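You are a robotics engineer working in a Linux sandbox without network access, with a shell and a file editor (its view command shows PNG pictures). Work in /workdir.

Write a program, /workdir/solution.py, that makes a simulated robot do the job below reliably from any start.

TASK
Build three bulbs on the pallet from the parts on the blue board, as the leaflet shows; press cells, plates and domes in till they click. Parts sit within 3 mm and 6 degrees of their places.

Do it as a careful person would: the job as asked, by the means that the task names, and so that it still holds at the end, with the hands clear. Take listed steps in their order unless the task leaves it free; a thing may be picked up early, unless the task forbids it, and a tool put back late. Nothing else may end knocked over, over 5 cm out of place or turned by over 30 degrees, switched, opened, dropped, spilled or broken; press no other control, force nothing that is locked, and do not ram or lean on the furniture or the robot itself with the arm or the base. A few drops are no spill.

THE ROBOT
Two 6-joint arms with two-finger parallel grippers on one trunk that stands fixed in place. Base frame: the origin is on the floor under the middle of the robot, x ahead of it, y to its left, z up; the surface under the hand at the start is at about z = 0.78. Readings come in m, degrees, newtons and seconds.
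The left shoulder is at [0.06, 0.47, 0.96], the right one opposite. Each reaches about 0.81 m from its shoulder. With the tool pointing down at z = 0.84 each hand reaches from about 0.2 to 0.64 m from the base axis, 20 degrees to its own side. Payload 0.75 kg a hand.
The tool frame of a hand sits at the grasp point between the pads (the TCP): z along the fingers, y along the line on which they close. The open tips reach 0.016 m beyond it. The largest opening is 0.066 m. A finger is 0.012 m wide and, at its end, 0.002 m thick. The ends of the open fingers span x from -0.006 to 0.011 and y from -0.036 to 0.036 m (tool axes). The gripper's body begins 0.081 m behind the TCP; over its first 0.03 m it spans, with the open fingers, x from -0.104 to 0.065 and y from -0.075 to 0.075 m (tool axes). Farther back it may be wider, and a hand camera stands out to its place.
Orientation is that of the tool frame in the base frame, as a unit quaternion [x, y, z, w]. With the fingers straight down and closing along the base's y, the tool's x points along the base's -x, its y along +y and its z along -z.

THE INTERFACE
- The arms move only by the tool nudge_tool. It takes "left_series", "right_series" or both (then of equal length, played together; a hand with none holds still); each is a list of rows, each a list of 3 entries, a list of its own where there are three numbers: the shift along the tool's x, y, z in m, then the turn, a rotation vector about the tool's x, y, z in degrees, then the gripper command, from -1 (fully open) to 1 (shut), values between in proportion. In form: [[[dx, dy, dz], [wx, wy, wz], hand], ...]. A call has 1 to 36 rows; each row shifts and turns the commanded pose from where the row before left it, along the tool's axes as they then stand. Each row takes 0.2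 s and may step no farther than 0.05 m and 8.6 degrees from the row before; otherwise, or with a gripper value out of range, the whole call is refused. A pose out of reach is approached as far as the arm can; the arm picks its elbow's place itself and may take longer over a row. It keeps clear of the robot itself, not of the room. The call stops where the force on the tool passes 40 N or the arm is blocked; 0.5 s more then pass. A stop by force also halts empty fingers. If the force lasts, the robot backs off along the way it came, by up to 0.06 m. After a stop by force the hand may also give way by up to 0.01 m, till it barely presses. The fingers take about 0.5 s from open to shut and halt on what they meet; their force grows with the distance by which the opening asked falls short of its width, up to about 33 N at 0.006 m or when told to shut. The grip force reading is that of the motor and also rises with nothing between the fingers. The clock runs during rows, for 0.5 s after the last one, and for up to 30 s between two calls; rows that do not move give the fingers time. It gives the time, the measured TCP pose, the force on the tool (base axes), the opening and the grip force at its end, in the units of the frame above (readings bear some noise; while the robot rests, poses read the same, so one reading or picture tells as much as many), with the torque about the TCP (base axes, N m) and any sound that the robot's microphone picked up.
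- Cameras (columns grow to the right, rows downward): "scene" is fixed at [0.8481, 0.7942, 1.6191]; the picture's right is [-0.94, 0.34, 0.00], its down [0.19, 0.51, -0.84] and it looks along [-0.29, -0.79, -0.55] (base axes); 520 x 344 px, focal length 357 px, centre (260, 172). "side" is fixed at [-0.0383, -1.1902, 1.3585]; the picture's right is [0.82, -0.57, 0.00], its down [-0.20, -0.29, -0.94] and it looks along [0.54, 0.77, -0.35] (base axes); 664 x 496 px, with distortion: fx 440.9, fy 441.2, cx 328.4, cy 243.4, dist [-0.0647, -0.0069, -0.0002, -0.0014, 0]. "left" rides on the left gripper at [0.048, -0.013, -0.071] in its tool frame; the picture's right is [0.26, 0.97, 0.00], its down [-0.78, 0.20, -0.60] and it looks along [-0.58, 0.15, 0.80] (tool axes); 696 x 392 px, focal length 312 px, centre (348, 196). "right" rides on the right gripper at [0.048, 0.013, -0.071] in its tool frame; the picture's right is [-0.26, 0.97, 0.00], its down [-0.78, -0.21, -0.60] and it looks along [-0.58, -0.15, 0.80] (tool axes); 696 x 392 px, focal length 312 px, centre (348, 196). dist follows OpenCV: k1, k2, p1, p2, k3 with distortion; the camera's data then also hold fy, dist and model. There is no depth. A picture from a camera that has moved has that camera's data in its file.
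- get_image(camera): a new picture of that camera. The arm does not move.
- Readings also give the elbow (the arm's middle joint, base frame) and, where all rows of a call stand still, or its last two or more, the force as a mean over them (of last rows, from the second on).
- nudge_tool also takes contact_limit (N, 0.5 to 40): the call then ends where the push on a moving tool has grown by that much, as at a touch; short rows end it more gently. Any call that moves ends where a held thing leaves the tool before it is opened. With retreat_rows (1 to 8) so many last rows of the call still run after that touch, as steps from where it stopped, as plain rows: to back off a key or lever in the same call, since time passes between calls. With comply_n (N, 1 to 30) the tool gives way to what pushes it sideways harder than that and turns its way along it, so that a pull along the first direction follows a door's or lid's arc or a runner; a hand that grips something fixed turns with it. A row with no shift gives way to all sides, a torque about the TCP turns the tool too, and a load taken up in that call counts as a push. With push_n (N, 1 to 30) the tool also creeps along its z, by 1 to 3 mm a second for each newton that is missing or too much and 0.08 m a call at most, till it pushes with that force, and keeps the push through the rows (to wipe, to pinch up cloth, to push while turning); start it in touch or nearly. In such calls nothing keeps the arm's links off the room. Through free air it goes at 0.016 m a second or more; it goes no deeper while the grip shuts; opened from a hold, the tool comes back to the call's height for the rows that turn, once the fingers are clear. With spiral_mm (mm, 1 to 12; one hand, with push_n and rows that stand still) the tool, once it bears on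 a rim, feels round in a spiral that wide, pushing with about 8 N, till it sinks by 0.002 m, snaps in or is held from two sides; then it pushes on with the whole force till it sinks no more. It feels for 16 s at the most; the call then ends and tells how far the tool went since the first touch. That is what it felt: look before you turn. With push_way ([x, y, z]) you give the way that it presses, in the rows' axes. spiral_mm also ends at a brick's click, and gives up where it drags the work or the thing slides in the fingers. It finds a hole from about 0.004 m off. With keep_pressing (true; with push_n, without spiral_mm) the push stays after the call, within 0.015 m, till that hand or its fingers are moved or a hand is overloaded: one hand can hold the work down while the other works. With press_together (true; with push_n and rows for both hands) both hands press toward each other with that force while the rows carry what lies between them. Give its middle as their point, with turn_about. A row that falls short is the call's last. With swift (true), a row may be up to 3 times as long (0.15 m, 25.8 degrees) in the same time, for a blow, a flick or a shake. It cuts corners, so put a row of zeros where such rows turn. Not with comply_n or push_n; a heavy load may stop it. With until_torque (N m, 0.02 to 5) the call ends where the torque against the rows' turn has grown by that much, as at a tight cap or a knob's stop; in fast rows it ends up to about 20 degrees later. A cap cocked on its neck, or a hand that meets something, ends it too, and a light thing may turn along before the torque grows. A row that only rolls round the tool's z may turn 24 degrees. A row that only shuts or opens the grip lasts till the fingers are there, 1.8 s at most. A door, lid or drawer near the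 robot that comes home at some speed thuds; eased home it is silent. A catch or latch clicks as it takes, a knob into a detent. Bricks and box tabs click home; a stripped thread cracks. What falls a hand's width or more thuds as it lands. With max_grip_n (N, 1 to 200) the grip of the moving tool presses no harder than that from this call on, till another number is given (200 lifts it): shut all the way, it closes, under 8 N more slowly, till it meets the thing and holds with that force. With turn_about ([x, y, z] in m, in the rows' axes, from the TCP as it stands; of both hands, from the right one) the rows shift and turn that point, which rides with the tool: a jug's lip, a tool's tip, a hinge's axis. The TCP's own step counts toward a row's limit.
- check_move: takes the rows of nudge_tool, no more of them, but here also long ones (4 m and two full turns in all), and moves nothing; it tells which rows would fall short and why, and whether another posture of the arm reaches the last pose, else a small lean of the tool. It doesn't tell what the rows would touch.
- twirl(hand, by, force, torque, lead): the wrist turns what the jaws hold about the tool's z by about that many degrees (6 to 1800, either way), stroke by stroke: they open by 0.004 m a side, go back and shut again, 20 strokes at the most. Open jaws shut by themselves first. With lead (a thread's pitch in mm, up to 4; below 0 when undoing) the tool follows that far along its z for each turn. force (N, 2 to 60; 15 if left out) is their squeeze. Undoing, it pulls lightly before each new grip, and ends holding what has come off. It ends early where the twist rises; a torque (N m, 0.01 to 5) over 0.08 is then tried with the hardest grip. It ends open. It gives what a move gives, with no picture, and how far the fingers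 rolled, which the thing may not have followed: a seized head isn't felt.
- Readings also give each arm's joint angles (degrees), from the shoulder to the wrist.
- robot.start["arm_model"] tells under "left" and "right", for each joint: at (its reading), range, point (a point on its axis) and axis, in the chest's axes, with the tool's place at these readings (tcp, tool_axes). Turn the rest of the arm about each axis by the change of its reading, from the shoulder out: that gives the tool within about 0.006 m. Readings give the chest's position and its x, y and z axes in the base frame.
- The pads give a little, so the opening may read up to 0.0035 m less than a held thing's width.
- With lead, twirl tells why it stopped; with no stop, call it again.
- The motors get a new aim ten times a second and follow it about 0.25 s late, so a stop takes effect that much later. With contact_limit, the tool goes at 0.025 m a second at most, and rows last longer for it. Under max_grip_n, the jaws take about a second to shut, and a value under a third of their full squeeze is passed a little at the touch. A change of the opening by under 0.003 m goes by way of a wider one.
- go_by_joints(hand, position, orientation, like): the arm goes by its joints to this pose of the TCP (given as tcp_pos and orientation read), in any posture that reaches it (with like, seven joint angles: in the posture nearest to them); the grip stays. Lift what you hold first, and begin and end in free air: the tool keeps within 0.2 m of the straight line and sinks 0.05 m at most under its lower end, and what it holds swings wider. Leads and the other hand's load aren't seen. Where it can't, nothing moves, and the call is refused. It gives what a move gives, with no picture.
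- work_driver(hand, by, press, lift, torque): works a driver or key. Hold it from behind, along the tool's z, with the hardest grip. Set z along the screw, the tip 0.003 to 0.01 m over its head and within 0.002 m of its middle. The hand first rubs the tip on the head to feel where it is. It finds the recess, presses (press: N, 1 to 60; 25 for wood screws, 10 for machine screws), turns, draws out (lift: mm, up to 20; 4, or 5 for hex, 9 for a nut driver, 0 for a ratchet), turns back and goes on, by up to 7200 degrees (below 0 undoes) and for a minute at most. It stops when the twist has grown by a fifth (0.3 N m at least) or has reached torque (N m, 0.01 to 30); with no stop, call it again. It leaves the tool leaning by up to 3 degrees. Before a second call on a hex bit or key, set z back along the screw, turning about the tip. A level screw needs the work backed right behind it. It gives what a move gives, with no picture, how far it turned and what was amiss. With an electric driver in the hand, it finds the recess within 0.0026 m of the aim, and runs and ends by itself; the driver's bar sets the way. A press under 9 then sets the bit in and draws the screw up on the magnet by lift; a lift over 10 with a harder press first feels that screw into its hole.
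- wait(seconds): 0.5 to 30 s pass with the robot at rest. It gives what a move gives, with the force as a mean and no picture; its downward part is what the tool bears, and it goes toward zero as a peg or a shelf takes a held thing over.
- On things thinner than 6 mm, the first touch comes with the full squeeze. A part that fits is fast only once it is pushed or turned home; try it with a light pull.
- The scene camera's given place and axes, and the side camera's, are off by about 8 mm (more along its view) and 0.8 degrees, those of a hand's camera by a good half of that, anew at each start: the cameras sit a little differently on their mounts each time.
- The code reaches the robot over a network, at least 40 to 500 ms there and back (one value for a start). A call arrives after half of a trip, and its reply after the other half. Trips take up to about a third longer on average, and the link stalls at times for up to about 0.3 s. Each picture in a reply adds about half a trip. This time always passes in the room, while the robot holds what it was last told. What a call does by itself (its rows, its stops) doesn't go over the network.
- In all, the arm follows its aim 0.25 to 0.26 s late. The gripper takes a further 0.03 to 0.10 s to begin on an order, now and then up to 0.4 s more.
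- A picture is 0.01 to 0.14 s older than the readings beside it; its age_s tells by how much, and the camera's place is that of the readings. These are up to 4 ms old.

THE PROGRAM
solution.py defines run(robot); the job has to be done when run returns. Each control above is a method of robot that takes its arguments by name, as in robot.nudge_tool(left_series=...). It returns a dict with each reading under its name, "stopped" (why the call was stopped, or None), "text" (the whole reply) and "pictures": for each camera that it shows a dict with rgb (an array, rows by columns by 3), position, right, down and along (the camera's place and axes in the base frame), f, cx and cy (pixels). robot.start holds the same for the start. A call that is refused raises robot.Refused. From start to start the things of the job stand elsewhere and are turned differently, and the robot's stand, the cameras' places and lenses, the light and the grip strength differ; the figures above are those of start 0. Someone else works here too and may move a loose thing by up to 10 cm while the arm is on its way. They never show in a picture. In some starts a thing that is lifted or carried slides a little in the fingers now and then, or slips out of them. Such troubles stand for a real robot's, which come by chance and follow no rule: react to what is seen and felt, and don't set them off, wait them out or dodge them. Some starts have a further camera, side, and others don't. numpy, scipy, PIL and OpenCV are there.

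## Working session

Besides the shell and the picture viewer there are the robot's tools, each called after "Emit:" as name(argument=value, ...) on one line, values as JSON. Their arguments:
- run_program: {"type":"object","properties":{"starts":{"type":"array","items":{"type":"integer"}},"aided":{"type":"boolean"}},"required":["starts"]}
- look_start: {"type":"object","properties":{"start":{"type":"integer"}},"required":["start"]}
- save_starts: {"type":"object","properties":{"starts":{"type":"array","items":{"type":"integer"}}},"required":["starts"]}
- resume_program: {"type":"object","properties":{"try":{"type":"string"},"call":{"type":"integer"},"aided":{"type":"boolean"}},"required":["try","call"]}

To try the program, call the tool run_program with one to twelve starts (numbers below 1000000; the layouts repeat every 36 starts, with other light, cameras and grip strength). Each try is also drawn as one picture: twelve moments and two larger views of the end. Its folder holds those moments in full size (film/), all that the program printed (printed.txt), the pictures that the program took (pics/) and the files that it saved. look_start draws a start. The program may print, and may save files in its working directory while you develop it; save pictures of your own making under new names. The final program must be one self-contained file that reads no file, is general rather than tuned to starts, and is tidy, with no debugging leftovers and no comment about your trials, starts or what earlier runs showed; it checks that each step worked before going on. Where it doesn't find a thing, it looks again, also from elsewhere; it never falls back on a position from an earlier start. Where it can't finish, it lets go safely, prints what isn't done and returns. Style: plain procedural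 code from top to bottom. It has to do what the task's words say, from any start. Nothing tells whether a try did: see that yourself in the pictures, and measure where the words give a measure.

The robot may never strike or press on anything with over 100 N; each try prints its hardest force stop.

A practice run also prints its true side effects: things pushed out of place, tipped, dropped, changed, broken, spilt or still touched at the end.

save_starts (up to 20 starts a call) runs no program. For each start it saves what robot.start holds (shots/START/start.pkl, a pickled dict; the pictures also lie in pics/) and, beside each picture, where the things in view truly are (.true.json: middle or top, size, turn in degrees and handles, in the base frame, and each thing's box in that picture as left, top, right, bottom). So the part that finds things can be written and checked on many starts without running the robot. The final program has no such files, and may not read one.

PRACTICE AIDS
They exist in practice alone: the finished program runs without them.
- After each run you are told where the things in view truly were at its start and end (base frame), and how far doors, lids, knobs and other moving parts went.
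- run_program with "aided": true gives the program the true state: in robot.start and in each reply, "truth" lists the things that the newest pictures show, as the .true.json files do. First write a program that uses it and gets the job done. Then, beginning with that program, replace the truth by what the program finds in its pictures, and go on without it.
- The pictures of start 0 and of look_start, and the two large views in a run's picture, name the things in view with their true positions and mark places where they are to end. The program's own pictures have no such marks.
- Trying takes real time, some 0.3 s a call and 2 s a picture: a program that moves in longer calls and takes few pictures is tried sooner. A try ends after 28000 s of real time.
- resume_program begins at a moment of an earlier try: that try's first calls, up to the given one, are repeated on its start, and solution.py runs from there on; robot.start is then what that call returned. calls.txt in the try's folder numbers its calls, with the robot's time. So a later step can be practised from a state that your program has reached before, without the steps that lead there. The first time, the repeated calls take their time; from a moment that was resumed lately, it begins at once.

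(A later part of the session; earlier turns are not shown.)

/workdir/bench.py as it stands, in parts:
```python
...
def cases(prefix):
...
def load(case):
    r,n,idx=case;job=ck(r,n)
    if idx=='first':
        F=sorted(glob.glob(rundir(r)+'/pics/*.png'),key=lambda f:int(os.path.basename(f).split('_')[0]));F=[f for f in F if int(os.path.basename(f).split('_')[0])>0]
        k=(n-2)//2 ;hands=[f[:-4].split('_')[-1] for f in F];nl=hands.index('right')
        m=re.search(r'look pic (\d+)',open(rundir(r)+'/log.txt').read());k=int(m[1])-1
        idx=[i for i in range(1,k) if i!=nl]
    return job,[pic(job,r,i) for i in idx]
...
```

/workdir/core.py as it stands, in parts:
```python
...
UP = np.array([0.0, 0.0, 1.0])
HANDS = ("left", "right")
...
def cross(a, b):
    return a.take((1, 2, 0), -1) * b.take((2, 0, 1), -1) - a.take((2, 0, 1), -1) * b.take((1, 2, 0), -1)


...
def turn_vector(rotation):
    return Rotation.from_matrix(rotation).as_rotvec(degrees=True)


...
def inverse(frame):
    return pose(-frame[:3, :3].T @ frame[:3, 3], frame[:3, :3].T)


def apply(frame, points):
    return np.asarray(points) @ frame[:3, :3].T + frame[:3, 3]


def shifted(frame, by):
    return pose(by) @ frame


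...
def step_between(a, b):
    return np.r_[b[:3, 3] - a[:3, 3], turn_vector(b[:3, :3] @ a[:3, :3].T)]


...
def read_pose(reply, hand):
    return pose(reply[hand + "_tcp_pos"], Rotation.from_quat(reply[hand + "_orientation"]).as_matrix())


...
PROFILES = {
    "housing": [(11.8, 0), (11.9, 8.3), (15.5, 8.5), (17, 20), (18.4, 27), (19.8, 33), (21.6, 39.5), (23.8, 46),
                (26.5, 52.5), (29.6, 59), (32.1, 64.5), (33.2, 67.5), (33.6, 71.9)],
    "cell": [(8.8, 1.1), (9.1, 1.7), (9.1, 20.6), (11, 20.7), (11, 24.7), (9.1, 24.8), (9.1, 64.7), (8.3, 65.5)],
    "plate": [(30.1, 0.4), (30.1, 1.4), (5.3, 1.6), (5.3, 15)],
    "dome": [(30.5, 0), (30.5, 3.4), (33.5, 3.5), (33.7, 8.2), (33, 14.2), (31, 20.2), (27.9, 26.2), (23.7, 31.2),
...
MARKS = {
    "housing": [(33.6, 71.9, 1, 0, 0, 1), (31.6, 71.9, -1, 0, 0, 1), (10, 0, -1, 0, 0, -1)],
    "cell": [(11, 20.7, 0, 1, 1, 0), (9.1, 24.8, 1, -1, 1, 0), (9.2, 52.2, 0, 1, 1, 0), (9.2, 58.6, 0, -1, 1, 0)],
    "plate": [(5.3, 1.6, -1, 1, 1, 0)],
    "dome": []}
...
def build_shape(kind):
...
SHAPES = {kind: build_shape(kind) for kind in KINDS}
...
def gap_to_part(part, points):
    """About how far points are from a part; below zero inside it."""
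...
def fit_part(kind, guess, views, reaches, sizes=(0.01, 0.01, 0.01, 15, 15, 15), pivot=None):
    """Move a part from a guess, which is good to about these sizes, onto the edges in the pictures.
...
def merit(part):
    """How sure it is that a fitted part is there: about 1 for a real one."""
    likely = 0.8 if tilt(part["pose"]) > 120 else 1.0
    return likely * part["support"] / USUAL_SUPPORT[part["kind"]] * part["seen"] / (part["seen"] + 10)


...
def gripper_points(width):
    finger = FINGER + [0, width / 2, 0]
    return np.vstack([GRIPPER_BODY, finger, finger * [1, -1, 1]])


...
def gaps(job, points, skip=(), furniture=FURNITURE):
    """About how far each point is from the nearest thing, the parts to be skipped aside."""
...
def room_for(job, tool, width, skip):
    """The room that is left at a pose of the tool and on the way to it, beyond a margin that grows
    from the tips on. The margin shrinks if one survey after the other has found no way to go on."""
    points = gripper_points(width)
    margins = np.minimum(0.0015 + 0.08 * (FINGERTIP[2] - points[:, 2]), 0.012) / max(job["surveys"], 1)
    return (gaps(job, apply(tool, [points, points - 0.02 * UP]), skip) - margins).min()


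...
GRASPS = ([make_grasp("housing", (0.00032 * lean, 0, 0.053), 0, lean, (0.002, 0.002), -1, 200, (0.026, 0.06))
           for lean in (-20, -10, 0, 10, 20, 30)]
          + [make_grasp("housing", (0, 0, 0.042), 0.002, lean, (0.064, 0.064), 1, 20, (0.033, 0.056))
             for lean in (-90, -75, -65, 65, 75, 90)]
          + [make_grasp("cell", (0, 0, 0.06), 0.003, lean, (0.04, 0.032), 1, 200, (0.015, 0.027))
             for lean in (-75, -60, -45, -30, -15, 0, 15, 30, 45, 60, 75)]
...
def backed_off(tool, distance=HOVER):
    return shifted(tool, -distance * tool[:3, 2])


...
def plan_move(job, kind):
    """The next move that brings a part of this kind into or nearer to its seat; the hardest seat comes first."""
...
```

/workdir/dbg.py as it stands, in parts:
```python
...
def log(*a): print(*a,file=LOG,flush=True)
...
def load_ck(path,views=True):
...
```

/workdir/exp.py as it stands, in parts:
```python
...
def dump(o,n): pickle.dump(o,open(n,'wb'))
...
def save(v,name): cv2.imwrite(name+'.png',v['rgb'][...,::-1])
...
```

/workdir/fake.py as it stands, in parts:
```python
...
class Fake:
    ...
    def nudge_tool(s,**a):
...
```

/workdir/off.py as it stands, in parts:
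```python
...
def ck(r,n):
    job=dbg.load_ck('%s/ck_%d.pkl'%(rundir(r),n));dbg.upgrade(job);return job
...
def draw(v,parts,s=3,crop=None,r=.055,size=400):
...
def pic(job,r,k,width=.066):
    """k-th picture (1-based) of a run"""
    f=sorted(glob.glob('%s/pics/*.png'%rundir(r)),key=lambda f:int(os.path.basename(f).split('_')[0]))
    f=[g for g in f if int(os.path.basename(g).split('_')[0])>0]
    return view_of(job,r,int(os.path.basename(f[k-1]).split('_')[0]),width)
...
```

```bash
cd /workdir; cat > stat4.py <<'E'
import re,sys,copy
from off import *
num=lambda s:np.array(s.split(),float)
kind=sys.argv[1];cases=[]
for d in sorted(glob.glob('/workdir/runs/035_*')):
    r=os.path.basename(d)
    job=dbg.load_ck(sorted(glob.glob(d+'/ck_*'))[0],False)
    for b in open(d+'/log.txt').read().split('STEP'):
        m=re.search(r'PLAN (\w+) %s w(\d+) lean (-?\d+) h(\d+).*? t(\d+) to (\d) t0'%kind,b)
        if not m: continue
        H=re.findall(r'hold pic (\d+) merit (\S+) seen \d+ open (\S+) moved \[(.*?)\] err \[(.*?)\] tilt (\S+)',b)
        if len(H)<2 or (kind=='housing' and m[2]!='2'): continue
        g=[g for g in GRASPS if g['kind']==kind and g['lean']==int(m[3])][0]
        v=pic(job,r,int(H[1][0]),float(H[1][2])/1000);R=(v['frame']@inverse(job[m[1]]['mount']))[:3,:3];v['frame']=job[m[1]]['mount']
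        y=R[:,1];B=np.array([np.cross(y,UP),y,UP])@R
        cases.append((v,g,B,r))
pickle.dump(cases,open('/workdir/v/cases_%s.pkl'%kind,'wb'))
base=copy.deepcopy(core.PROFILES[kind]);marks=copy.deepcopy(core.MARKS[kind]);ref=None
for dr in (0,.2,.4,.6,.9,1.2):
    core.PROFILES[kind]=[(r-dr*r/33,h-(dr*max(h-8,0)/33 if kind=='dome' else 0)) for r,h in base];core.MARKS[kind]=[(m[0]*(1-dr/33),)+m[1:] for m in marks];core.SHAPES[kind]=build_shape(kind)
    out=[]
    for v,g,B,r in cases:
        sw=.5 if kind=='dome' else 6
        f=fit_part(kind,inverse(g['tool']),[v],(12,8,5,3,2,2),(.002,.001,.002,sw,sw,sw),g['spot'])
        out.append(np.r_[B@(apply(f['pose'],g['spot'])-apply(inverse(g['tool']),g['spot']))*1000,merit(f)*100])
    out=np.array(out);print(dr,'mean',out.mean(0),'sd',out.std(0))
E
python3 stat4.py dome; python3 stat4.py housing; python3 stat4.py plate
python3 - <<'E'
from off import *
C=pickle.load(open('/workdir/v/cases_dome.pkl','rb'));ims=[]
for v,g,B,r in [C[0],C[2],C[21],C[22]]:
    f=fit_part('dome',inverse(g['tool']),[v],(12,8,5,3,2,2),(.002,.001,.002,.5,.5,.5),g['spot'])
    ims.append(draw(v,[f],1))
Image.fromarray(np.vstack([np.hstack(ims[:2]),np.hstack(ims[2:])])).save('/workdir/v/m.png')
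E
```

```text
0 mean [ 0.8 -0.2 -1.0 48.8] sd [0.8 0.3 1.0 5.2]
0.2 mean [ 0.6 -0.2 -0.6 49.6] sd [0.8 0.2 0.9 4.5]
0.4 mean [ 0.4 -0.1 -0.2 50.2] sd [0.8 0.2 0.9 4.7]
0.6 mean [ 0.1 -0.1  0.2 50.7] sd [0.7 0.2 0.9 4.3]
0.9 mean [-0.3 -0.0  0.8 51.3] sd [0.7 0.2 1.0 4.2]
1.2 mean [-0.7  0.1  1.5 50.9] sd [0.7 0.2 1.0 4.7]
0 mean [ 0.3  0.0 -1.4 57.0] sd [ 0.6  0.2  0.8 13.3]
0.2 mean [ 0.1  0.1 -1.1 55.4] sd [ 0.6  0.2  0.8 14.6]
0.4 mean [-0.2  0.1 -0.9 54.9] sd [ 0.6  0.2  0.8 14.6]
0.6 mean [-0.4  0.1 -0.7 52.7] sd [ 0.6  0.3  0.8 15.2]
0.9 mean [-0.7  0.2 -0.4 51.8] sd [ 0.7  0.3  0.9 13.9]
1.2 mean [-1.0  0.2 -0.0 49.0] sd [ 0.7  0.3  1.1 13.6]
0 mean [ 0.4 -0.1 -0.9 62.8] sd [0.8 0.1 0.9 3.9]
0.2 mean [ 0.1 -0.0 -0.5 62.9] sd [0.8 0.1 0.9 3.8]
0.4 mean [-0.3  0.0  0.0 63.0] sd [0.8 0.1 0.9 3.7]
0.6 mean [-0.6  0.1  0.5 62.9] sd [0.8 0.1 0.9 3.8]
0.9 mean [-1.1  0.2  1.2 62.6] sd [0.8 0.2 1.0 4.2]
1.2 mean [-1.6  0.3  1.8 62.2] sd [0.9 0.2 0.9 5.2]
```

View /workdir/v/m.png

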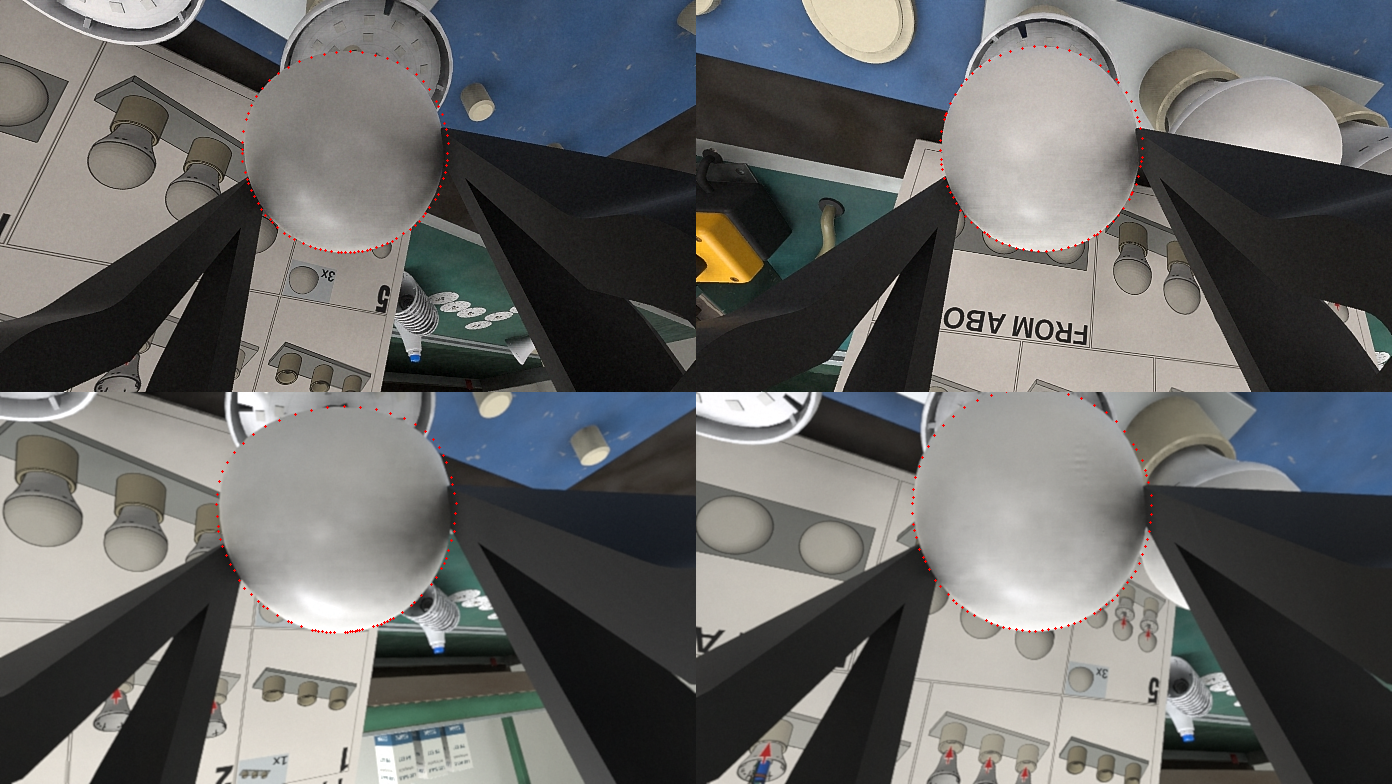

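```bash
cd /workdir; python3 - <<'E'
from off import *
job=ck('035_start145',255)
plan=plan_move(job,'housing');t=plan['pick'];print(t[:3,:3]*100,t[:3,3]*1000,plan['grasp']['lean'])
print('part',plan['part']['pose'][:3]*1000)
v=pic(job,'035_start145',66,.064);T=v['frame']@inverse(job['left']['mount'])
print('arrival in tool frame',(inverse(backed_off(t))@T)[:3,3]*1000,turn_vector((inverse(t)@T)[:3,:3]))
pts=gripper_points(.064)
for dz in (0,.003,.006):
    P=apply(shifted(t,-dz*UP),pts);g=gap_to_part(plan['part'],P);k=g.argmin();print('gap to own part',g[k]*1000,pts[k]*1000); g=gaps(job,P,[plan['part']]);k=g.argmin();print(' others',g[k]*1000,pts[k]*1000,P[k]*1000)
print(job['leaflet'][:3]*1000)
print('room',room_for(job,t,.064,[plan['part']]))
E
awk '/^STEP/{if(buf ~ /PLAN right housing/ && gsub(/PUT [a-z]* aim[^]]*\] False/,"&",buf)>=3) print buf; buf=""} {buf=buf"\n"$0}' runs/035_start170/log.txt | grep -vE "look pic|settle|grip " | sed 's/^ *//' | cut -c1-165
```

```text
[[ 99.4 -10.6   2.2]
 [-10.8 -98.4  14.4]
 [  0.6 -14.6 -98.9]] [139.3 281.0 821.8] 65
part [[-413.0  -35.0 -910.1  182.1]
 [   3.1 -999.3   37.1  281.0]
 [-910.7   12.5  412.8  791.2]]
arrival in tool frame [-12.9  11.8   8.0] [1.0 0.1 0.3]
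gap to own part 5.5040715867607535 [ -8.5 -34.2  -6.5]
 others 15.424913129982954 [-0.6 34.1 15.2] [135.4 249.7 801.8]
gap to own part 4.795169698728386 [ -8.5 -34.2  -6.5]
 others 15.424913129982954 [-0.6 34.1 15.2] [135.4 249.7 798.8]
gap to own part 4.258093386790403 [ -8.5 -34.2  -6.5]
 others 15.424913129982954 [-0.6 34.1 15.2] [135.4 249.7 795.8]
[[ 891.0   -8.7  454.0  152.5]
 [   7.8 1000.0    4.0  -10.7]
 [-454.0    0.0  891.0  780.0]]
room 0.013900913129982954

STEP call 132 t 352 cpu 39
PLAN right housing w2 lean 0 h53 cost 0.1 from [-18.6  84.0 788.3] t1 to 2 t0 wrist [518.5  -0.5  69.5 -23.0] [457.7  -0.0  63.7   1.6]
refit housing True merit 0.87 moved [ 0.5 -0.4 -0.3 -0.2 -0.4  0.0] foot [-18.1  83.6 788.1] err [0.5 0.0 0.0] tilt 0.9/0 foot 788
trace -2.6,-4.7,-43.2 -1.6,3.3,-20.1 0.2,2.8,-11.0 0.2,2.8,-6.2 0.4,1.0,-4.5 0.7,-0.6,-1.4
hold pic 39 merit 0.76 seen 123 open 37.0 moved [-1.5  0.0  0.4  0.6 -1.3 -0.0] err [ 0.9  1.0 -1.2] tilt 2.0/1 foot 830
picked True
hold pic 40 merit 0.77 seen 123 open 38.0 moved [ 0.4 -0.1  0.5 -0.0  0.6  0.0] err [ 1.0  0.2 -0.8] tilt 1.5/3 foot 858
trace 5.2,-1.3,-33.3 0.1,-0.4,-20.5 1.9,0.5,-6.5 -0.4,1.5,-0.6 1.1,-1.1,-0.4 0.6,-1.1,-0.4 -0.1,-1.0,-0.4 -0.6,0.6,-0.3
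trace -0.6,0.6,-11.3 -1.9,2.0,-4.8
bear 2.0 miss [-1.3  0.5 -4.5] F [-1.0 -0.3  0.1]
bear 3.1 miss [-1.0  0.3 -4.3] F [ 0.5 -0.5  2.4]
PUT housing aim [0.0 0.0] False foot [1.0 0.3 6.3] open 38.3
hold pic 41 merit 0.75 seen 123 open 38.9 moved [-1.2 -0.1  1.1 -0.0 -0.8 -0.0] err [ 0.8  0.5 -0.2] tilt 0.7/1 foot 863
trace 0.3,-0.9,-36.8 0.5,3.9,-18.1 0.4,2.5,-10.7 -1.6,-0.3,-4.8 -0.2,0.4,-0.3
trace -0.2,0.4,-11.3 -1.9,1.2,-6.0
bear 2.0 miss [-1.3  1.0 -6.1] F [-2.9 -1.9  1.1]
bear 3.1 miss [-1.1  0.7 -6.0] F [-0.1 -1.6  5.2]
PUT housing aim [0.0 0.0] False foot [1.3 0.1 8.0] open 39.3
hold pic 42 merit 0.72 seen 125 open 40.3 moved [-1.2 -0.1  0.9  0.1 -0.9 -0.0] err [ 1.6  0.5 -0.6] tilt 0.7/1 foot 863
trace 0.1,-0.7,-37.5 -0.4,3.4,-17.5 0.6,2.7,-8.3 -0.3,-2.2,-4.6 2.0,0.4,-0.3 0.3,-0.2,0.2
trace 0.3,-0.2,-10.8 -1.6,1.0,-5.2
bear 2.0 miss [-1.2  0.0 -5.2] F [-0.8 -0.7  0.0]
bear 3.1 miss [-0.9 -0.3 -4.7] F [ 0.6 -1.1  2.4]
PUT housing aim [1.5 0.0] False foot [2.0 0.8 6.7] open 40.3
hold pic 43 merit 0.72 seen 125 open 40.9 moved [-0.5 -0.2  0.6  0.2 -0.3  0.0] err [ 1.3 -0.1 -0.5] tilt 0.3/2 foot 862
trace 1.0,0.0,-36.5 0.8,3.5,-16.3 0.3,1.9,-10.8 0.0,2.1,-1.5 0.1,0.0,-0.5
trace 0.1,0.0,-11.5 -1.2,0.5,-6.9
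bear 2.0 miss [-0.6  0.3 -7.0] F [-1.6 -1.2  0.2]
bear 3.1 miss [-0.5  0.4 -6.9] F [ 2.3 -1.6  5.3]
PUT housing aim [-0.8  1.3] False foot [-0.1  1.3  8.9] open 41.3
hold pic 44 merit 0.71 seen 129 open 42.2 moved [-1.1 -0.8  0.9  0.7 -0.8  0.0] err [ 0.4 -1.1 -0.3] tilt 0.9/0 foot 865
trace 1.5,1.5,-38.8 0.5,2.8,-16.9 1.1,2.2,-5.1 1.2,0.5,-2.4 1.0,0.4,0.2 -0.2,0.3,0.8
trace -0.2,0.3,-10.2 -1.3,1.0,-4.7
bear 2.0 miss [-0.7  0.5 -4.9] F [-3.3  0.4 -0.3]
bear 3.1 miss [-0.7  0.4 -4.3] F [ 2.5 -1.8  1.9]
PUT housing aim [-0.8 -1.3] False foot [ 0.1 -1.2  6.3] open 42.6
hold pic 45 merit 0.69 seen 127 open 43.6 moved [-3.4  0.8  0.8 -0.7 -2.7 -0.2] err [ 0.9 -0.1  0.2] tilt 2.4/3 foot 860
trace -2.0,-2.2,-36.3 -1.5,2.1,-19.5 1.8,1.9,-6.4 -0.4,-0.7,-4.3 0.1,0.3,-0.8
trace 0.1,0.3,-11.8 -1.3,2.0,-3.3
bear 2.0 miss [-0.5  1.9 -1.8] F [-4.2 -1.1  0.3]
bear 2.0 miss [-0.9  1.5 -1.1] F [ 1.6 -1.7  0.7]
bear 3.1 miss [-0.4  1.9  0.8] F [ 0.4 -2.4  1.6]
PUT housing aim [-2.5  0.0] True foot [-1.0 -1.3  1.2] open 43.6
onseat housing 2 views 1 merit 0.95 True [-0.4  0.1 -0.3] tilt 0.3 err [ 0.6  0.1 -0.3] tilt 0.3/0 foot 813
```

```bash
cd /workdir; python3 - <<'E'
from off import *
for r in ('035_start145','035_start148','035_start171'):
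  print(r)
  for f in sorted(glob.glob('/workdir/runs/%s/ck_*'%r),key=lambda f:int(f.split('ck_')[1][:-4]))[::(1 if '145' in r else 2)]:
    job,_=pickle.load(open(f,'rb'))
    print(f.split('ck_')[1][:-4],*[' %s bias %s lag %s'%(h[0],job[h]['bias'],step_between(read_pose(job['reply'],h),job[h]['aim'])*[1000,1000,1000,1,1,1]) for h in HANDS])
E
```

```text
035_start145
48  l bias [-0.7  0.7 -1.1  0.3 -0.0 -0.7] lag [ 4.5 -0.5  1.0  0.7 -0.0  0.0]  r bias [ 0.2 -0.9  0.2 -1.2  0.2  0.6] lag [-0.9 -0.4  3.7 -1.0 -0.6  0.1]
150  l bias [ 0.4  2.5 -2.5 -0.3  2.5  0.2] lag [ 7.5 -8.6 -3.7 -0.5  0.0 -0.1]  r bias [ 1.2 -0.1 -0.4 -1.2  0.2  1.5] lag [ 0.7  0.2  2.8 -1.2 -0.0 -0.3]
213  l bias [-2.5  1.7 -0.7  1.0 -0.8 -2.5] lag [ 8.5 -9.7 -3.1  1.1  0.1 -0.1]  r bias [-0.1 -0.0 -0.2 -0.2  0.4 -0.0] lag [ 0.2 -4.2  3.5 -0.1 -0.2 -0.1]
255  l bias [-2.5  1.8 -1.3  0.8 -0.5 -2.5] lag [ 8.5 -7.4 -1.0  0.9  0.1 -0.0]  r bias [-0.2 -0.9  0.6  0.0 -0.4 -0.2] lag [-0.7  1.3 -0.2  0.2 -0.2  0.4]
272  l bias [-0.5  1.8 -2.5  0.2  1.4 -0.1] lag [  8.4 -12.9   9.1  -0.6  -1.3  -0.7]  r bias [ 1.2  0.8 -0.9 -1.3  0.3  1.2] lag [ 3.4  0.0  2.9 -1.1  0.0 -0.3]
341  l bias [-2.5  2.3 -1.5  0.8 -0.5 -2.5] lag [10.9 -8.1 -1.6  0.9  0.2  0.4]  r bias [-0.0  0.3 -0.6 -0.5  0.2 -0.1] lag [-0.3  0.6  4.5 -0.1 -0.6  0.5]
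397  l bias [-2.5  2.3 -1.5  1.0 -0.4 -2.5] lag [10.8 -9.6 -1.6  1.0  0.5  0.0]  r bias [-0.2  0.1 -0.3 -0.4  0.2 -0.3] lag [-0.4 -1.0  5.2 -0.0 -0.5  0.6]
459  l bias [-2.5  1.9 -0.8  1.0 -0.6 -2.5] lag [ 8.5 -9.1 -3.1  1.0  0.3  0.1]  r bias [-0.1 -0.0 -0.0 -0.3  0.0 -0.3] lag [ 0.5 -4.0  3.8 -0.1 -0.6  0.1]
521  l bias [-2.5  1.8 -1.1  0.9 -0.6 -2.5] lag [ 9.1 -8.0 -1.1  0.9  0.1 -0.0]  r bias [ 0.1  0.2 -0.7 -0.2  0.2 -0.1] lag [ 1.7 -1.7  5.1  0.1 -0.7  0.1]
035_start148
48  l bias [-1.4  0.1 -0.6  1.1  0.2 -1.1] lag [ 0.6 -1.0  2.4  1.2  0.1 -0.1]  r bias [ 0.6 -0.6 -0.1 -0.9  0.4  0.7] lag [-0.6  3.3  2.6 -1.0 -0.0 -0.1]
105  l bias [-0.1 -0.5  0.2 -0.4 -0.3  0.2] lag [-4.7 -2.2 10.5 -1.0 -0.4 -0.5]  r bias [ 1.0 -0.1 -0.0 -1.0  0.1  0.4] lag [-0.8  1.3  0.8 -1.0  0.0  0.4]
179  l bias [-1.5 -0.0  0.1  1.2 -0.4 -1.2] lag [ 0.5 -1.5 -0.3  1.2 -0.0 -0.1]  r bias [ 1.5 -1.0 -0.2 -0.7 -0.5  1.2] lag [ 1.1  2.8  2.9 -1.5  0.5 -0.1]
235  l bias [-1.8 -0.2 -0.1  1.1 -0.5 -1.5] lag [ 0.9 -2.7  0.8  1.2 -0.4 -0.1]  r bias [ 1.7  0.0 -2.0 -1.8  0.7  0.6] lag [ 2.4 -2.3 10.5 -2.3 -0.0  0.9]
278  l bias [-0.0 -0.5 -0.1  0.3 -0.2  0.2] lag [ 4.8  0.6 12.8 -0.5 -1.8  0.2]  r bias [ 1.9  0.5 -1.9 -1.6  0.8  1.3] lag [ 3.5  2.6  5.1 -1.8 -0.1  0.6]
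347  l bias [-1.4 -0.2 -0.5  1.5  0.0 -1.7] lag [ 0.9 -0.2  2.3  1.4 -0.1  0.3]  r bias [ 0.6  0.1 -0.9 -1.4  0.8 -0.1] lag [ 0.4 -2.4  8.0 -1.0 -1.2  0.7]
375  l bias [-1.4 -0.2 -0.5  1.5  0.0 -1.7] lag [ 0.9 -0.2  2.2  1.4 -0.1  0.3]  r bias [ 0.4 -0.0 -0.4 -0.7  0.3 -0.1] lag [ 2.8  1.1 11.5  0.4 -1.4  0.4]
405  l bias [-1.4 -0.2 -0.5  1.5  0.0 -1.7] lag [ 1.0 -0.2  2.2  1.4 -0.1  0.1]  r bias [ 0.4  0.3 -1.2 -1.2  0.7 -0.1] lag [ 6.5 -0.2 10.4 -0.4 -1.6  0.5]
435  l bias [-1.4 -0.2 -0.5  1.5  0.0 -1.7] lag [ 1.0 -0.2  2.2  1.4 -0.1  0.1]  r bias [ 0.5  0.0 -0.8 -1.2  0.8  0.3] lag [ 4.0 -0.2 11.6 -0.2 -1.5  0.1]
489  l bias [-1.6 -0.2 -0.6  1.5 -0.0 -1.7] lag [ 0.1 -0.2  3.3  1.6 -0.4  0.3]  r bias [ 2.4 -1.4 -0.5 -1.9  1.2  2.5] lag [-3.7  5.1  7.0 -2.0  1.2 -1.0]
531  l bias [-1.6 -0.2 -0.6  1.5 -0.0 -1.7] lag [ 0.3 -0.3  3.1  1.6 -0.2  0.4]  r bias [-0.3  0.8 -0.9 -0.3  0.6  0.7] lag [ 4.4 -0.9  6.1  0.1 -0.6 -0.9]
586  l bias [-1.6 -0.2 -0.6  1.5 -0.0 -1.7] lag [ 0.4 -0.3  3.1  1.6 -0.1  0.4]  r bias [-0.4  0.5 -0.7 -0.1  0.2  0.6] lag [ 7.4 -2.6  8.6  0.8 -0.6 -1.3]
636  l bias [-1.6 -0.2 -0.6  1.5 -0.0 -1.7] lag [ 0.4 -0.3  3.1  1.6 -0.1  0.4]  r bias [-0.1  0.5 -0.6 -0.5  0.2  1.0] lag [ 4.6 -1.8  5.9 -0.1 -0.9 -1.2]
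035_start171
48  l bias [-1.1  0.6 -0.6  1.0 -0.0 -1.0] lag [ 2.6 -0.1  1.7  1.0 -0.0  0.1]  r bias [-0.4 -0.3 -0.4 -0.3  0.3  0.2] lag [ 1.4 -0.9 -0.4 -0.3  0.1 -0.2]
106  l bias [-1.9  0.5 -0.3  1.3 -0.1 -1.4] lag [ 1.8 -1.9 -0.3  1.3  0.0 -0.2]  r bias [ 0.3 -1.0  0.8 -0.2 -0.8 -0.5] lag [-0.8 -1.4 12.2  0.7 -1.4  0.5]
183  l bias [-1.3  0.4 -1.2  1.2  0.5 -0.6] lag [ 2.4 -0.5  3.1  1.2 -0.2 -0.3]  r bias [-0.0 -0.6 -0.0 -0.1 -0.2 -0.3] lag [ 4.1 -1.4 15.2  0.9 -1.6 -0.1]
235  l bias [-0.7  0.5 -1.1  0.9  0.7 -0.3] lag [ 2.5  0.3  4.2  0.8 -0.1  0.0]  r bias [ 0.0 -0.4 -0.3 -0.7  0.1  0.4] lag [ 4.5 -2.9 13.2  0.1 -1.6 -0.5]
285  l bias [-1.5 -0.1 -0.9  1.2  0.6 -1.1] lag [-0.1 -1.7  3.6  1.2 -0.1 -0.2]  r bias [-0.1 -0.7  0.1 -0.1 -0.1 -0.0] lag [-0.1 -1.8 12.5  0.6 -0.9  0.0]
315  l bias [-1.5 -0.1 -0.9  1.2  0.6 -1.1] lag [ 0.3 -1.8  3.0  1.3  0.0 -0.2]  r bias [ 0.1 -0.5 -0.2 -0.4 -0.1 -0.0] lag [ 3.6 -0.7 15.6  0.7 -1.7 -0.2]
357  l bias [-1.5 -0.1 -0.9  1.2  0.6 -1.1] lag [ 0.4 -1.8  2.9  1.3  0.0 -0.2]  r bias [ 0.3 -0.2 -0.9 -0.6  0.3  0.3] lag [ 4.8  0.1 14.5  0.3 -1.8 -0.3]
386  l bias [-1.5 -0.1 -0.9  1.2  0.6 -1.1] lag [ 0.4 -1.8  2.8  1.3  0.0 -0.0]  r bias [-0.2 -0.3 -0.1  0.2 -0.2 -0.5] lag [ 1.1 -1.9  9.7  0.6 -0.8  0.2]
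435  l bias [-1.5 -0.1 -0.9  1.2  0.6 -1.1] lag [ 0.3 -1.5  2.9  1.3  0.0 -0.0]  r bias [-0.0  0.0 -0.9 -0.4  0.1 -0.1] lag [ 6.4 -1.7 13.3  0.4 -1.8 -0.2]
479  l bias [-1.5 -0.1 -0.9  1.2  0.6 -1.1] lag [ 0.2 -1.4  2.9  1.3  0.0 -0.0]  r bias [-0.2  0.2 -0.9 -0.2  0.4 -0.2] lag [ 2.8  1.2 12.8  0.6 -1.3  0.3]
```

```bash
cd /workdir; cp solution.py stub.py; cat > solution.py <<'E'
import numpy as np
def run(robot):
    def go(rows,tag,**k):
        r=robot.nudge_tool(left_series=rows,**k)
        print(tag,np.round(r['left_tcp_pos'],4),np.round(r['left_orientation'],3),'|',r['stopped'],'|',[l[:230] for l in r['text'].split('\n') if not l.startswith(('left_','right_','t:','chest'))][:3])
        return r
    Z=[0,0,0]
    go([[Z,Z,-1]]*2,'start')
    go([[[-.04,0,0],Z,-1]]*3,'in reach')
    go([[[.04,0,0],Z,-1]]*3,'back')
    go([[[0,0,-.04],Z,-1]]*8,'up .32')
    go([[[0,0,.04],Z,-1]]*8,'back')
    go([[[-.03,.03,0],Z,-1]]*1+[[Z,Z,-1]],'a')
    go([[[0,.04,0],Z,-1]]*8,'to y .47')
    go([[[-.04,0,0],Z,-1]]*9,'out .36')
    go([[[-.02,0,0],Z,-1]]*1,'out .38')
    go([[[.04,0,0],Z,-1]]*9+[[[.02,0,0],Z,-1]],'back')
    go([[Z,[0,0,20],-1]]*11,'roll 220')
    go([[Z,[0,0,-20],-1]]*11,'roll back')
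E
```

```text
(no output)
```

Emit:
run_program(starts=[0], aided=true)

```text
start 0: the program ran to its end; ended at 21 s after 12 calls; force stops 0; side effects: none; picture: runs/036_start0/film.png
truly, at the start (base frame, m): white housing middle [0.437, 0.06, 0.824], turned -90.0 degrees; white housing middle [0.55, 0.288, 0.816], turned -24.0 degrees; white housing middle [0.281, 0.158, 0.824], turned -33.0 degrees; wired cell middle [0.337, 0.035, 0.825], turned -16.0 degrees; light plate middle [0.273, -0.126, 0.795], turned 72.0 degrees; opal dome middle [0.437, -0.36, 0.815], turned -90.0 degrees; wired cell middle [0.285, 0.066, 0.825], turned -5.0 degrees; light plate middle [0.296, -0.277, 0.804], turned 16.0 degrees; opal dome middle [0.457, -0.531, 0.809], turned -35.0 degrees; wired cell middle [0.347, -0.08, 0.825], turned 59.0 degrees; light plate middle [0.305, -0.375, 0.804], turned 50.0 degrees; opal dome middle [0.293, -0.568, 0.8], turned 93.0 degrees; bulb pallet middle [0.433, -0.15, 0.816], turned -90.0 degrees; blue kit board middle [0.375, -0.15, 0.796], turned -90.0 degrees; bulb leaflet middle [0.612, -0.159, 0.913], turned -91.0 degrees
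truly, at the end (base frame, m): white housing middle [0.437, 0.06, 0.824], turned -90.0 degrees; white housing middle [0.55, 0.288, 0.816], turned -24.0 degrees; white housing middle [0.281, 0.209, 0.809], turned -10.0 degrees; wired cell middle [0.337, 0.035, 0.825], turned -16.0 degrees; light plate middle [0.273, -0.126, 0.795], turned 72.0 degrees; opal dome middle [0.437, -0.36, 0.815], turned -90.0 degrees; wired cell middle [0.285, 0.066, 0.825], turned -5.0 degrees; light plate middle [0.296, -0.277, 0.804], turned 16.0 degrees; opal dome middle [0.457, -0.531, 0.809], turned -35.0 degrees; wired cell middle [0.347, -0.08, 0.825], turned 59.0 degrees; light plate middle [0.305, -0.375, 0.804], turned 50.0 degrees; opal dome middle [0.293, -0.568, 0.8], turned 93.0 degrees; bulb pallet middle [0.433, -0.15, 0.816], turned -90.0 degrees; blue kit board middle [0.375, -0.15, 0.796], turned -90.0 degrees; bulb leaflet middle [0.612, -0.159, 0.913], turned -91.0 degrees; LED plate middle [0.655, 0.581, 0.781], turned -30.0 degrees
start [0.2623 0.1239 1.0753] [ 0.001  1.     0.008 -0.005] | None | ["left joints allow a turn about the tool's z of: [230.0, -110.0]"]
in reach [0.3789 0.1243 1.0713] [ 0.     1.     0.006 -0.007] | None | ["left joints allow a turn about the tool's z of: [220.0, -120.0]"]
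back [0.2655 0.1208 1.0699] [ 0.003  1.     0.011 -0.007] | None | ["left joints allow a turn about the tool's z of: [230.0, -110.0]"]
up .32 [0.2633 0.1245 1.1942] [ 0.003  1.     0.006 -0.004] | None | ['left hand out of reach, approached as far as the arm can: row 4 (row 4: joint 5 at its end (1 is at the shoulder); short by 0.041 m and 0.0 degrees)', "left joints allow a turn about the tool's z of: [230.0, -110.0]"]
back [0.2634 0.1267 0.8805] [ 0.     1.     0.002 -0.002] | None | ["left joints allow a turn about the tool's z of: [230.0, -110.0]"]
a [0.2908 0.1577 0.8698] [-0.001  1.     0.01  -0.007] | None | ["left joints allow a turn about the tool's z of: [220.0, -120.0]"]
to y .47 [0.2947 0.474  0.8739] [ 0.001  1.    -0.003 -0.006] | None | ["left joints allow a turn about the tool's z of: [170.0, -170.0]"]
out .36 [0.6494 0.4773 0.871 ] [ 0.002  1.    -0.003 -0.009] | None | ["left joints allow a turn about the tool's z of: [170.0, -170.0]"]
out .38 [0.6513 0.477  0.8696] [ 0.002  1.    -0.003 -0.01 ] | None | ['left hand out of reach, approached as far as the arm can: row 1 (row 1: joint 2 at its end (1 is at the shoulder); short by 0.018 m and 0.0 degrees)', "left joints allow a turn about the tool's z of: [170.0, -170.0]"]
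back [0.2773 0.4716 0.8778] [ 0.002  1.    -0.002 -0.005] | None | ["left joints allow a turn about the tool's z of: [170.0, -170.0]"]
roll 220 [0.2743 0.4747 0.8759] [ 0.998  0.059 -0.005  0.001] | None | ['left hand out of reach, approached as far as the arm can: row 9 (row 9: joint 6 at its end (1 is at the shoulder); short by 0.001 m and 6.0 degrees)', "left joints allow a turn about the tool's z of: [0.0, -350.0]"]
roll back [0.2741 0.4734 0.8764] [-0.383  0.924  0.    -0.005] | None | ["left joints allow a turn about the tool's z of: [220.0, -130.0]"]
```

```bash
cd /workdir; cp stub.py solution.py; cp -r src v/src_ctx6
for d in runs/035_*; do echo $d $(awk '/^INSPECT/{f=1} f&&/onseat/{printf "[m%s %s %s %s %s] ",$7,$8,$9,$10,$11}' $d/log.txt); done; python3 - <<'E'
import pickle,glob,numpy as np
np.set_printoptions(precision=3,suppress=True)
Q=[[pickle.load(open(f,'rb'))[h+'_orientation'] for h in('left','right')] for f in glob.glob('shots/*/start.pkl')]
Q=np.array(Q);Q*=np.sign(Q[...,1:2]);print(Q.min(0),Q.max(0))
E
```

```text
runs/035_start145
runs/035_start146 [m0.87 True [-0.1 0.8 -0.4]] [m0.81 True [ 1.1 -0.7] [m0.81 True [-0.8 -1.4 -0.2]]
runs/035_start148 [m0.89 True [-0.2 0.9 -0.3]] [m0.79 True [ 1.4 0.0] [m0.81 True [-1.6 -0.8 -0.3]]
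runs/035_start149 [m0.87 True [-0.1 0.4 -0.3]] [m0.81 True [ 1.7 -1.5] [m0.81 True [ 0.6 -0.6]
runs/035_start150 [m0.88 True [-0.8 0.4 -0.4]] [m0.87 True [ 1.0 0.2] [m0.83 True [ 0.6 -0.7]
runs/035_start170 [m0.91 True [ 0.3 1.0] [m0.85 True [ 0.5 0.8] [m0.81 True [ 0.0 -0.5]
runs/035_start171 [m0.91 True [ 0.8 -0.2] [m0.80 True [ 0.1 0.7] [m0.87 True [ 0.8 -0.4]
runs/035_start173 [m0.89 True [-0.6 -0.1 -0.3]] [m0.84 True [ 1.9 -0.6] [m0.83 True [ 0.9 -0.6]
runs/035_start175 [m0.87 True [ 0.7 2.6] [m0.83 True [ 1.2 -0.5] [m0.76 True [ 0.2 -1.8]
runs/035_start177 [m0.82 True [0.1 1.0 0.0]] [m0.78 True [ 0.8 -0.8] [m0.77 True [-0.4 -0.2 -0.3]]
runs/035_start178 [m0.80 True [ 0.1 -1.0] [m0.87 True [ 1.2 0.7] [m0.82 True [ 0.7 -0.9]
[[ 0.     1.     0.002 -0.01 ]
 [-0.004  1.    -0.011 -0.009]] [[ 0.004  1.     0.01  -0.004]
 [-0.001  1.    -0.004 -0.005]]
```

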